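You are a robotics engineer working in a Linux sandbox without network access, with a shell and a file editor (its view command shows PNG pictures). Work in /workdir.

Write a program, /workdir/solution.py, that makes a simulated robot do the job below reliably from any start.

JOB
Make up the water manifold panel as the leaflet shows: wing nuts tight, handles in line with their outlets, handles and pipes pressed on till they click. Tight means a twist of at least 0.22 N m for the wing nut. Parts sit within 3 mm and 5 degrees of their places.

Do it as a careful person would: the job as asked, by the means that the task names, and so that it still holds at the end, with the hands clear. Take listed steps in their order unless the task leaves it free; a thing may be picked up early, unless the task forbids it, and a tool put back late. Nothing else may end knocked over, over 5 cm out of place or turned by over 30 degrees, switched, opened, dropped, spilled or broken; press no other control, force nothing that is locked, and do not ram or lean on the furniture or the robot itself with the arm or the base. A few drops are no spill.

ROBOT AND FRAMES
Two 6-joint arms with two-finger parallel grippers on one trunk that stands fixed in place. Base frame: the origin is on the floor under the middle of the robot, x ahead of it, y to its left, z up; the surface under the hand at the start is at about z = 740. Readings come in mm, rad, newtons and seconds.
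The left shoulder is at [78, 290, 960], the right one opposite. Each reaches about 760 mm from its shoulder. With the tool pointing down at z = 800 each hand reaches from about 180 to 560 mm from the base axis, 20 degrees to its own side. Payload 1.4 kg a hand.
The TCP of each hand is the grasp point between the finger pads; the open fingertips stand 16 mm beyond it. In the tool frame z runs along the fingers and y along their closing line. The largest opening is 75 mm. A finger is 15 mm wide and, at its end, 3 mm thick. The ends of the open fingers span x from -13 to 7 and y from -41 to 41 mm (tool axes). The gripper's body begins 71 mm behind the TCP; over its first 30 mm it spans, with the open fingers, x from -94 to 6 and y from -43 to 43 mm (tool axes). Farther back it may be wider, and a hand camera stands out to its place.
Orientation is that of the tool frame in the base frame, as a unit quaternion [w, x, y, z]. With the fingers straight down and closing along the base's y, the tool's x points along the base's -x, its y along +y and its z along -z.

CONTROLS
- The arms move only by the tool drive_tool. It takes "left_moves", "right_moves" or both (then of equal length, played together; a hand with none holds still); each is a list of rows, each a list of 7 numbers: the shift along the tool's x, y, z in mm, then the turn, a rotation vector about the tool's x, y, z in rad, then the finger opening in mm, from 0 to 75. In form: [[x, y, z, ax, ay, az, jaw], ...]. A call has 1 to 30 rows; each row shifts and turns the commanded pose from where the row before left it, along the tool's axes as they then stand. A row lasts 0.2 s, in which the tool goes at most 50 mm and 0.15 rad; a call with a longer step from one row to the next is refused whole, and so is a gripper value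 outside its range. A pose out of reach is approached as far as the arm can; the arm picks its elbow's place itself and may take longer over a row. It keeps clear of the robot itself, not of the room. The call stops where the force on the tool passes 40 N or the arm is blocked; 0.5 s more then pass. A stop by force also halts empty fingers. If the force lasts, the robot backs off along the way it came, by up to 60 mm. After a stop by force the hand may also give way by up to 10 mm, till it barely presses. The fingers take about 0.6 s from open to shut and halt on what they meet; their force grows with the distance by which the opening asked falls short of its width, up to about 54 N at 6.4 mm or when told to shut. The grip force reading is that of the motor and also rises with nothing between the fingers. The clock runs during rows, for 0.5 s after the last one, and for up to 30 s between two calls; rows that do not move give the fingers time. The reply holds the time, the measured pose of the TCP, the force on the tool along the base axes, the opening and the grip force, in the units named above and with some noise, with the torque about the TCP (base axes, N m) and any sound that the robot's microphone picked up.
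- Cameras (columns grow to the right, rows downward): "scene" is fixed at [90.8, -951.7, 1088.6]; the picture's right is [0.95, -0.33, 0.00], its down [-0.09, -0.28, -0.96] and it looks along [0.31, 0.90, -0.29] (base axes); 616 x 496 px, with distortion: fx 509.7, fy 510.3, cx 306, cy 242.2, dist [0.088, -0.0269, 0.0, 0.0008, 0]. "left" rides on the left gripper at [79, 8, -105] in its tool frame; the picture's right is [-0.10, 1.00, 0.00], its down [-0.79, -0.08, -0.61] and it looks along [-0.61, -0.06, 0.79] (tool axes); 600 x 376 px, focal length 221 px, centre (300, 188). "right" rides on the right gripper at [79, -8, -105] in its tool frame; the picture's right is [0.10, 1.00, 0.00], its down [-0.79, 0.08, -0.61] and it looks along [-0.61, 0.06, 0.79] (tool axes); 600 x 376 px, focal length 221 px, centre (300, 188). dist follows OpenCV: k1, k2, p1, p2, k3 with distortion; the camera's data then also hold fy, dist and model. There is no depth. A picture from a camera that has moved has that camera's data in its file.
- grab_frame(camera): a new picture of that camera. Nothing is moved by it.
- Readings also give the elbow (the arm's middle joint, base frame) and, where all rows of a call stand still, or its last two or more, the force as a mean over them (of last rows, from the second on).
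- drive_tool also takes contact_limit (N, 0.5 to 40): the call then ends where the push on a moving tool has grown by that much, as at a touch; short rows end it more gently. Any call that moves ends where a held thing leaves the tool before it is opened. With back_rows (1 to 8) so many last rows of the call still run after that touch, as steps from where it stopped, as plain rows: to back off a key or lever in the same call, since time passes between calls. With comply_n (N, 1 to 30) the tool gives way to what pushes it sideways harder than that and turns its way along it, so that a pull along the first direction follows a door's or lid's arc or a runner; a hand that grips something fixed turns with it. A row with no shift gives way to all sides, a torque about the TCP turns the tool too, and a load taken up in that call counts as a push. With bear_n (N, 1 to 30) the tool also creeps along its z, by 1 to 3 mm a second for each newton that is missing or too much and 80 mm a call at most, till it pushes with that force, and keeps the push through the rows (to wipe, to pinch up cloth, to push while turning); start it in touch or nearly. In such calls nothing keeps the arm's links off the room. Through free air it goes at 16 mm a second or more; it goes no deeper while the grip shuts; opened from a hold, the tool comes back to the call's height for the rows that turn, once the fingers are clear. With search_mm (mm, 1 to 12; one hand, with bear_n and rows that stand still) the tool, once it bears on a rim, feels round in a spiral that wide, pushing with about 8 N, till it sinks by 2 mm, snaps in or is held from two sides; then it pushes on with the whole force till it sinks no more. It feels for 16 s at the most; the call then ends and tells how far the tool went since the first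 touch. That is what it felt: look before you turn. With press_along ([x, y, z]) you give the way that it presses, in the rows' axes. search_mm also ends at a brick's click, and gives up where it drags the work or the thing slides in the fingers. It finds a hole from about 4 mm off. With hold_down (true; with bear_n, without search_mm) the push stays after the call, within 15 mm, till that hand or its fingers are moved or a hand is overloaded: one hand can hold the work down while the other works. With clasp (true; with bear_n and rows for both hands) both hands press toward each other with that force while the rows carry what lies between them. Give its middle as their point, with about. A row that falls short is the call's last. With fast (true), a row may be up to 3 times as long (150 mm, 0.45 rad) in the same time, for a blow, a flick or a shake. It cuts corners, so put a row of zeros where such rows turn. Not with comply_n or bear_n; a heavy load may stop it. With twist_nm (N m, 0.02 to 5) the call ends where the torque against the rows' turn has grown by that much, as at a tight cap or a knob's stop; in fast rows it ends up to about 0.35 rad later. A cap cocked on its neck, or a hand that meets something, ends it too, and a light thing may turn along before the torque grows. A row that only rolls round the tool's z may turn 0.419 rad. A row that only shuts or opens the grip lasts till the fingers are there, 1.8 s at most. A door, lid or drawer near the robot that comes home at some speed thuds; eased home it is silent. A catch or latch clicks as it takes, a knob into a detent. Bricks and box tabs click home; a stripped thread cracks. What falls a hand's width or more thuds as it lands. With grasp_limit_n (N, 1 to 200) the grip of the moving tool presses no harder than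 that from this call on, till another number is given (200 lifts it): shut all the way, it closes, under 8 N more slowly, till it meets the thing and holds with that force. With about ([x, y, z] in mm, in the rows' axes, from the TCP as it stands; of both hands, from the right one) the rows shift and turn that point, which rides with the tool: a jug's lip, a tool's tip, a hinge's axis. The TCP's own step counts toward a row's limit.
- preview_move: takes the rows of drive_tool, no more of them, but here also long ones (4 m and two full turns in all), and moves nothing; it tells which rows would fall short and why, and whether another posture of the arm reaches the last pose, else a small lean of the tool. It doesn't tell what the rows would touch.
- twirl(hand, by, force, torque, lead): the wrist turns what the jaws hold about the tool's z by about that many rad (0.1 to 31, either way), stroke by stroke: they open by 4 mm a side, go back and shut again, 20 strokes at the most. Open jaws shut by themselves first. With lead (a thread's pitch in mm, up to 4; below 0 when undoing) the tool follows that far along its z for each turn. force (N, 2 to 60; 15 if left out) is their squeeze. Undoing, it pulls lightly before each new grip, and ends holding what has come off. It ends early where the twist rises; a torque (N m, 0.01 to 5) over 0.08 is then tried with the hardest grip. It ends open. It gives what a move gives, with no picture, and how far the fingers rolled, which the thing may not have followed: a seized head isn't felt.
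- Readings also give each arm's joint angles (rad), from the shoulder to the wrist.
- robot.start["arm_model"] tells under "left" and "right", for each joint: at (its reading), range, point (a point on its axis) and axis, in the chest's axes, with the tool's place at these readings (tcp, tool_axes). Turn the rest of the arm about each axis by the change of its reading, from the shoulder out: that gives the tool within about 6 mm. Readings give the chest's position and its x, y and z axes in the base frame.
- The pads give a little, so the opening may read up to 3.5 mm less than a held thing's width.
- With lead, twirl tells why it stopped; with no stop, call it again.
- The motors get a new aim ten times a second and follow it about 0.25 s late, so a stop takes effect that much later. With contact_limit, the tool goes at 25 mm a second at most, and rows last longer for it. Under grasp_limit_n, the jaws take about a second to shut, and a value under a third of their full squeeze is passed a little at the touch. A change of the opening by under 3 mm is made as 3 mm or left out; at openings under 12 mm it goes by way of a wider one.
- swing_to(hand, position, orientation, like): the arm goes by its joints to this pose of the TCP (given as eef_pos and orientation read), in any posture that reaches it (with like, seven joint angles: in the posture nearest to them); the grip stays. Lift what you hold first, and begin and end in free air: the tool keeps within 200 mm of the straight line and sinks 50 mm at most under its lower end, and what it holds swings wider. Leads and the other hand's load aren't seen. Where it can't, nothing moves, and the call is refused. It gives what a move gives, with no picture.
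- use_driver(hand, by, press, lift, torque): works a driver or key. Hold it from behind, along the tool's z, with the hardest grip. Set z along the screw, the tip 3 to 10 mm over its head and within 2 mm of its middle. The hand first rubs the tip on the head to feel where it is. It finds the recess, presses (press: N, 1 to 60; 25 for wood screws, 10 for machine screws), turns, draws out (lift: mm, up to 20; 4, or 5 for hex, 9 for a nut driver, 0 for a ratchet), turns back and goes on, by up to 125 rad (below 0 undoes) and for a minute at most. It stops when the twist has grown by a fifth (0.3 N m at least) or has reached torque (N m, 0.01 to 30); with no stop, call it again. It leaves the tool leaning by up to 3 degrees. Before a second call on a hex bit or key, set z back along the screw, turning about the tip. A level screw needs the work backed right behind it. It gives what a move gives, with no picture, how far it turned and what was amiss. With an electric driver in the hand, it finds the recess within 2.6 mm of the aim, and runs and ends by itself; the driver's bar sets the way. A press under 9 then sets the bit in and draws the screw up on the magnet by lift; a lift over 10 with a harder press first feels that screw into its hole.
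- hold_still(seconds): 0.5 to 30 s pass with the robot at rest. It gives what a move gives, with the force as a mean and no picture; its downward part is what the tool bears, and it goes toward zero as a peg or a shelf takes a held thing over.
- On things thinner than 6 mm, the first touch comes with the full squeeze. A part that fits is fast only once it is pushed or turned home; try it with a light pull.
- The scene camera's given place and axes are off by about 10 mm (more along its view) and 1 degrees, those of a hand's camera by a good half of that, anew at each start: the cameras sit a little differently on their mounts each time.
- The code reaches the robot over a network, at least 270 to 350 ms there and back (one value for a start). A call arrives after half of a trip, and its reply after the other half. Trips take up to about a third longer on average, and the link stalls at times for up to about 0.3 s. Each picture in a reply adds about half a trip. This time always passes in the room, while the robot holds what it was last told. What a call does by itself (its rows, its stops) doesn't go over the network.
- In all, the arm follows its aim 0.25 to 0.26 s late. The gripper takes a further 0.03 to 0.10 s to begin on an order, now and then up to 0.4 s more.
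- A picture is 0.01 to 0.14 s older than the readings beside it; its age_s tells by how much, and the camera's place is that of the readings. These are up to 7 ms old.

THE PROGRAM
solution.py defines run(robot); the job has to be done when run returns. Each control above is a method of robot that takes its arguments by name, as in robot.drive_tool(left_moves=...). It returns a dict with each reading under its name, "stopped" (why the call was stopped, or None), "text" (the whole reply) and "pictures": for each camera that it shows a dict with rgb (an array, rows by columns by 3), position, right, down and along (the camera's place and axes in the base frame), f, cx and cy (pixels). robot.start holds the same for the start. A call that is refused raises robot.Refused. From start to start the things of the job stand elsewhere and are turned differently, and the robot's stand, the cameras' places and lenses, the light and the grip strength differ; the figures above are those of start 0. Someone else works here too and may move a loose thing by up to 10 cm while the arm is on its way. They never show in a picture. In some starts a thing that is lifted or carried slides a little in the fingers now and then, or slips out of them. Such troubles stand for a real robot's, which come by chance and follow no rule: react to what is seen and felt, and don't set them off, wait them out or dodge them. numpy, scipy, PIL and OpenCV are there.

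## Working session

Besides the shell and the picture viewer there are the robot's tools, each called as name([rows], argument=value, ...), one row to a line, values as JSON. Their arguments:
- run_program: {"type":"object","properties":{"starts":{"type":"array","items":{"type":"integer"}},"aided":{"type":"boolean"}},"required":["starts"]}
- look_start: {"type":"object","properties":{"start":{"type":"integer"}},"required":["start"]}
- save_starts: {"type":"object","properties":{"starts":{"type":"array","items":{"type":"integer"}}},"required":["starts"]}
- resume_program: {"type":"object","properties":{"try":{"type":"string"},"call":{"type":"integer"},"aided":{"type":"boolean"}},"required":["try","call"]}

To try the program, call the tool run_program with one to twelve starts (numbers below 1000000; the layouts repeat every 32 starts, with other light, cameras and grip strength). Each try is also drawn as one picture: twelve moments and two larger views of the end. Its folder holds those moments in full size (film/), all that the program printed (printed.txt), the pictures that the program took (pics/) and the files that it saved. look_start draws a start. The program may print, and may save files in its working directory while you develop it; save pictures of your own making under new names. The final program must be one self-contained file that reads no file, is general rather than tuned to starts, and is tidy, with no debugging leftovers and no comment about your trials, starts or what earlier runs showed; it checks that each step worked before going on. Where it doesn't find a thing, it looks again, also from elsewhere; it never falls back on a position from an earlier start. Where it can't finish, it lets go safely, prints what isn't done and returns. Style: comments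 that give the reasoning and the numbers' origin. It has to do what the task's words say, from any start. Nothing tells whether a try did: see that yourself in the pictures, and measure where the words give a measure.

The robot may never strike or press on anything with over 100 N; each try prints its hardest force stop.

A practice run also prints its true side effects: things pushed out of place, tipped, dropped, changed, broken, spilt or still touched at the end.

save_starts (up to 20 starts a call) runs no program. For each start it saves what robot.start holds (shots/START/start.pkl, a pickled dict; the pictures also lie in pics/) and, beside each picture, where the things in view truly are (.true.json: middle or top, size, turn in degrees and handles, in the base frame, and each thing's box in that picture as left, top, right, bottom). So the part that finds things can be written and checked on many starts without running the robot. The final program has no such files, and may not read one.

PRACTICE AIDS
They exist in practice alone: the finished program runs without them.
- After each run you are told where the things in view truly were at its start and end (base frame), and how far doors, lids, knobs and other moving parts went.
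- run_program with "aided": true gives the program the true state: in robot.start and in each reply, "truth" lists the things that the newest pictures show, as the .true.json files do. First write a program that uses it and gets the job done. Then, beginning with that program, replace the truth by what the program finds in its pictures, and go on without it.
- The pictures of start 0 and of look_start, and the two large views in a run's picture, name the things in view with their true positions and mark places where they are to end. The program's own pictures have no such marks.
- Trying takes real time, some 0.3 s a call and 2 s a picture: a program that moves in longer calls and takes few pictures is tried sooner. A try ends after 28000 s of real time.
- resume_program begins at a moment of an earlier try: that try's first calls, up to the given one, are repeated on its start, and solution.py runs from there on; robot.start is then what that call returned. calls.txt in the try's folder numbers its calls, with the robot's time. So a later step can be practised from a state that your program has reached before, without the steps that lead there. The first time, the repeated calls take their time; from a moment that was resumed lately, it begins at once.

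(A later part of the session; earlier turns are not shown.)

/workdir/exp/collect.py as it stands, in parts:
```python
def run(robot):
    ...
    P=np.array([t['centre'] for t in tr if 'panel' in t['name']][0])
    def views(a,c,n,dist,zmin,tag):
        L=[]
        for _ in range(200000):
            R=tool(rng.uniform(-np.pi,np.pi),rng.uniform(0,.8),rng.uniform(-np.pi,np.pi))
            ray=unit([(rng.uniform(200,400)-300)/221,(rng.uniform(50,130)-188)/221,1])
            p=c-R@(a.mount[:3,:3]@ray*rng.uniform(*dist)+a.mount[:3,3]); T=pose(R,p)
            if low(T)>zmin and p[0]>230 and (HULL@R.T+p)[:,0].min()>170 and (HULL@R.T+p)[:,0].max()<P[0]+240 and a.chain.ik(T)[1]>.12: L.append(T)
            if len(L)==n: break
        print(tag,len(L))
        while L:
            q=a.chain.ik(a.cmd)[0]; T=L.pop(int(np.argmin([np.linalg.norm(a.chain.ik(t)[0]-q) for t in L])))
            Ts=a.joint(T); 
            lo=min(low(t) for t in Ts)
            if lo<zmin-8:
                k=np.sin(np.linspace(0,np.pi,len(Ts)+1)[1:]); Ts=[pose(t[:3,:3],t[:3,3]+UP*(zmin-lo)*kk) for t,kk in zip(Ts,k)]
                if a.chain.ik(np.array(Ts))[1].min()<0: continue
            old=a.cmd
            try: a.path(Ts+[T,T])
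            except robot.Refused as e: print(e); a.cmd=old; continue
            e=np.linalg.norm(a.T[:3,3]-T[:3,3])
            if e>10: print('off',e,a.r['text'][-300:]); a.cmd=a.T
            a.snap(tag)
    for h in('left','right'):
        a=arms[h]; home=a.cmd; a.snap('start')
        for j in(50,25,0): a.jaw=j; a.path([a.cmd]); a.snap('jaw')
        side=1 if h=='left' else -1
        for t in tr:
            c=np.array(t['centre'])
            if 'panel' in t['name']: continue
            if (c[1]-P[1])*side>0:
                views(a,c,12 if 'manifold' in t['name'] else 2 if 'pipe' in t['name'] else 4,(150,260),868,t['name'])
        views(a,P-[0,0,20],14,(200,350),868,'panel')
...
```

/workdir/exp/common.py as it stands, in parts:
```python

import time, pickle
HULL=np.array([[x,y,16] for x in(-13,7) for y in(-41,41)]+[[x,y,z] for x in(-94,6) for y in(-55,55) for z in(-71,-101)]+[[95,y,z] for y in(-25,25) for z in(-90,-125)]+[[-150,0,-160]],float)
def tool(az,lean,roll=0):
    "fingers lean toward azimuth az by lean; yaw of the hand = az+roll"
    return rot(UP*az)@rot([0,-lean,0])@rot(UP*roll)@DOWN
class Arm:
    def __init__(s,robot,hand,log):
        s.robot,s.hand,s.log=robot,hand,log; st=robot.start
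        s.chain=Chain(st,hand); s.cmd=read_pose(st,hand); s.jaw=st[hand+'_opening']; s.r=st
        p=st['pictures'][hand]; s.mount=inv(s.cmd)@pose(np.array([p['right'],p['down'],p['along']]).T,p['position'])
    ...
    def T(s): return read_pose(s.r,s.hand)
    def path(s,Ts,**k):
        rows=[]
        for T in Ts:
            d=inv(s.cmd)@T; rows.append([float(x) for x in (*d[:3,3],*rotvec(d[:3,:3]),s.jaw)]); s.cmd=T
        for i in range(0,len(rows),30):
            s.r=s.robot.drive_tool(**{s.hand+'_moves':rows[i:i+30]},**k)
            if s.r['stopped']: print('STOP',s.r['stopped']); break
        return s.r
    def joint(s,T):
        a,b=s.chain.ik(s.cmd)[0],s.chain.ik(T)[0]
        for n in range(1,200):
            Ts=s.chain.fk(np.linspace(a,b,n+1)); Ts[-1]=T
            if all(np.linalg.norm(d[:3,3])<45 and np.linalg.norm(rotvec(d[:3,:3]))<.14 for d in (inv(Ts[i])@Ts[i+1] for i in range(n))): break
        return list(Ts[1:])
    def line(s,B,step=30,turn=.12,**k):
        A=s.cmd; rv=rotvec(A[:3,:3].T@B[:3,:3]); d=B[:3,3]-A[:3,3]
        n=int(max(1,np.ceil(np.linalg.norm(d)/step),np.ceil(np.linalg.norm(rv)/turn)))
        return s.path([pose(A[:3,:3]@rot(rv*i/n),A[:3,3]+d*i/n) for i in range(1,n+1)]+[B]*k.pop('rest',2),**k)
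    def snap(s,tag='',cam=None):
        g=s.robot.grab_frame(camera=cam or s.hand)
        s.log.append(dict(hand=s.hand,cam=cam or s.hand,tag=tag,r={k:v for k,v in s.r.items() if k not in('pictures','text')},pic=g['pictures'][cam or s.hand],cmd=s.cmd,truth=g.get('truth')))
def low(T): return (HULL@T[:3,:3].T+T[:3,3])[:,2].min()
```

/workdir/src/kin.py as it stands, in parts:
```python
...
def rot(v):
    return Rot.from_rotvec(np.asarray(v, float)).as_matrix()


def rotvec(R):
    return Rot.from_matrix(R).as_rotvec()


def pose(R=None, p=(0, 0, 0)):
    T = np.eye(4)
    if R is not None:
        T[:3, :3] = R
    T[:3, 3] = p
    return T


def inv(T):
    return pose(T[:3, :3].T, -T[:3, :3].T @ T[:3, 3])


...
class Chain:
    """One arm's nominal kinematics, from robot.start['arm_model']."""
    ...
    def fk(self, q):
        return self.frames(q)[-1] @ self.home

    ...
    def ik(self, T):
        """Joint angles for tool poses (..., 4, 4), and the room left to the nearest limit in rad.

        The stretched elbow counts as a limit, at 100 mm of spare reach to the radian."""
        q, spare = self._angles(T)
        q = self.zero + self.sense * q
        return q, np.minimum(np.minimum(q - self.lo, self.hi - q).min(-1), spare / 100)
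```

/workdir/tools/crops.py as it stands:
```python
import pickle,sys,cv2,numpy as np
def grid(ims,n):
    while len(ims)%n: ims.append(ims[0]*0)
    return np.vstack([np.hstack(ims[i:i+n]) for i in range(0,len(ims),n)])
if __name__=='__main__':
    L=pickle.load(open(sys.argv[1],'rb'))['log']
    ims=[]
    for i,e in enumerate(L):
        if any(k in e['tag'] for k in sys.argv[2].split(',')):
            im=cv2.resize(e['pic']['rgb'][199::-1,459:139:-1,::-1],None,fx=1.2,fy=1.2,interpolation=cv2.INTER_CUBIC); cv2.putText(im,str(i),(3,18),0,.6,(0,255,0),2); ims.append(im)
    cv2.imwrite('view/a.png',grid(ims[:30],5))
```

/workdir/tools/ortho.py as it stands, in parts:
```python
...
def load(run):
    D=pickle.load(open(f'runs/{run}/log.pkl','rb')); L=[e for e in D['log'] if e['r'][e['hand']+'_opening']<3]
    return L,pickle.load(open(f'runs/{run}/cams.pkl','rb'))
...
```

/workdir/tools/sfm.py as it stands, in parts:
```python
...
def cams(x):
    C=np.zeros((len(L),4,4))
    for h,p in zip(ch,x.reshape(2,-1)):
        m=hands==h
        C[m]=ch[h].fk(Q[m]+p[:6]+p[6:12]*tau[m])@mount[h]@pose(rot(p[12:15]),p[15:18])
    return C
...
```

View /workdir/view/a.png

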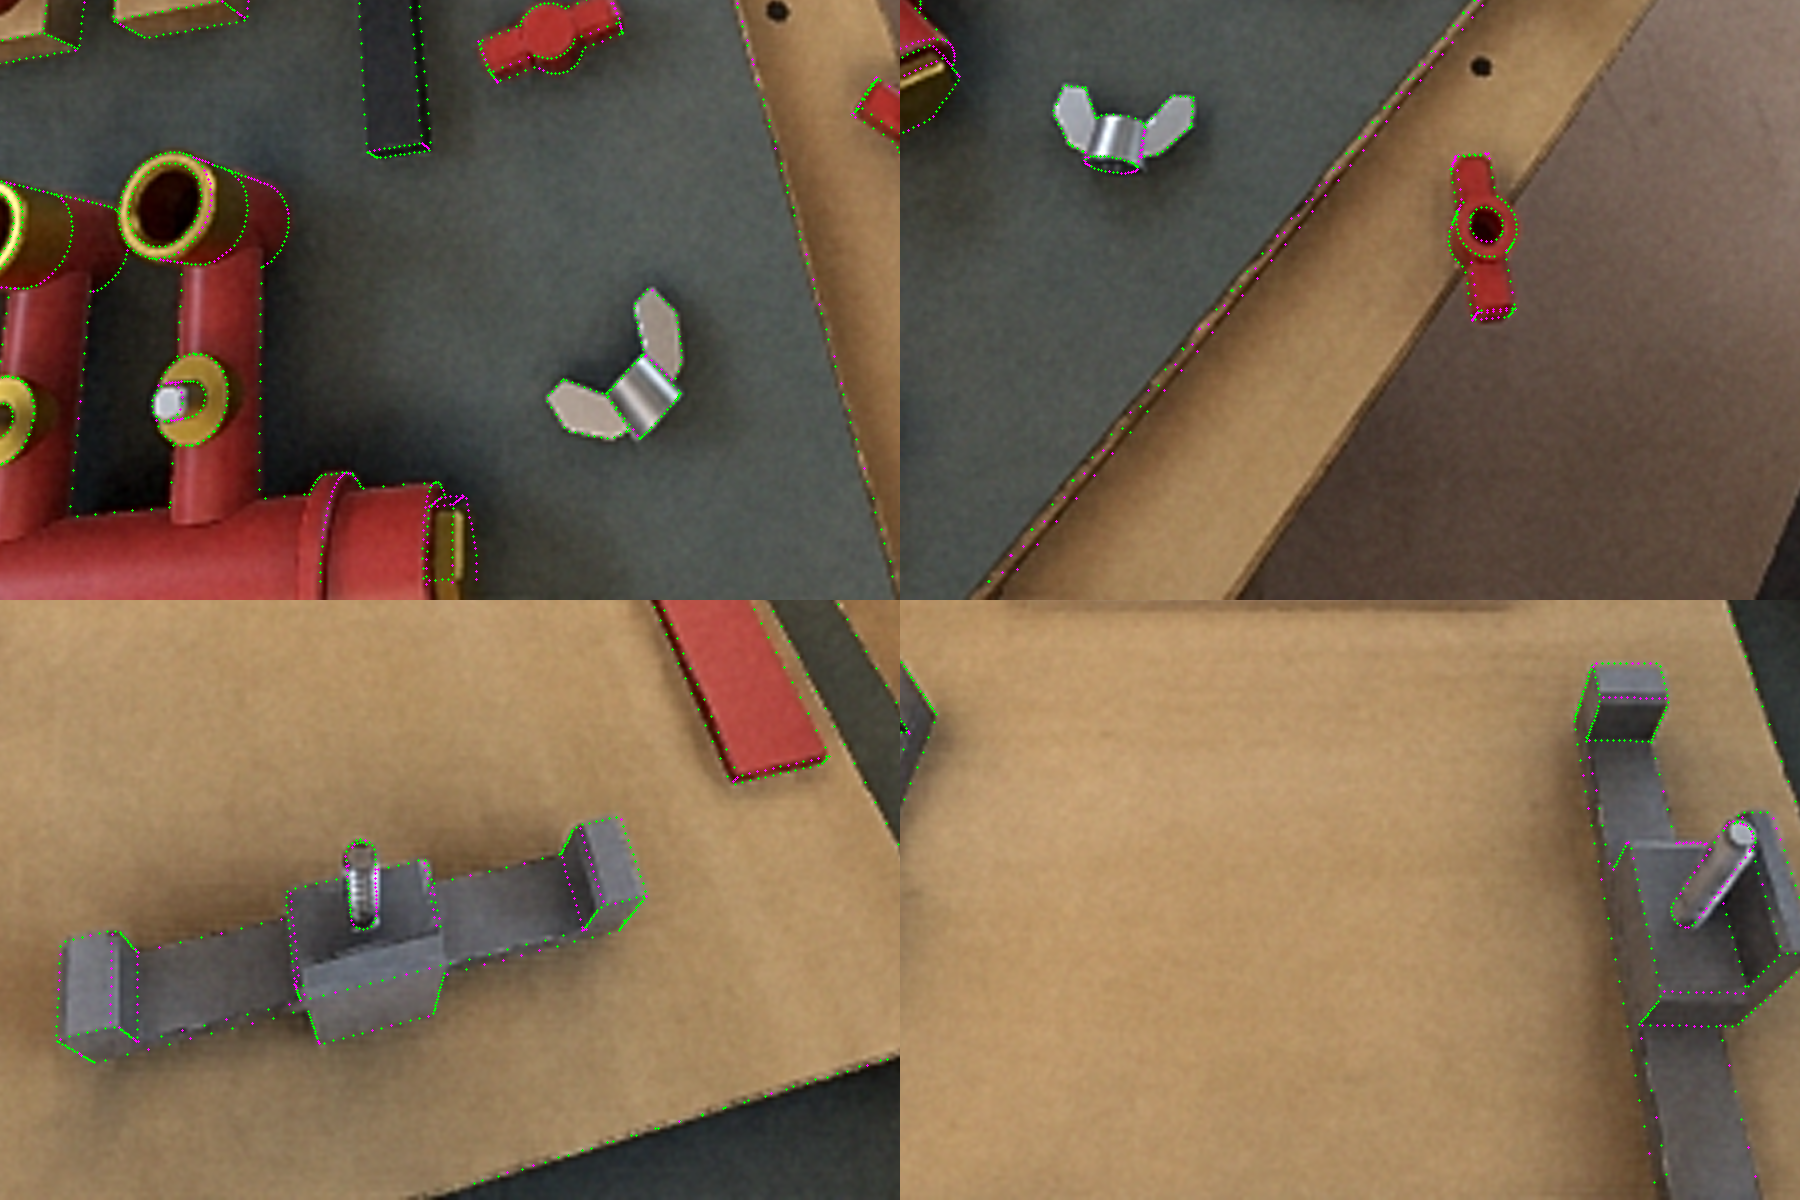

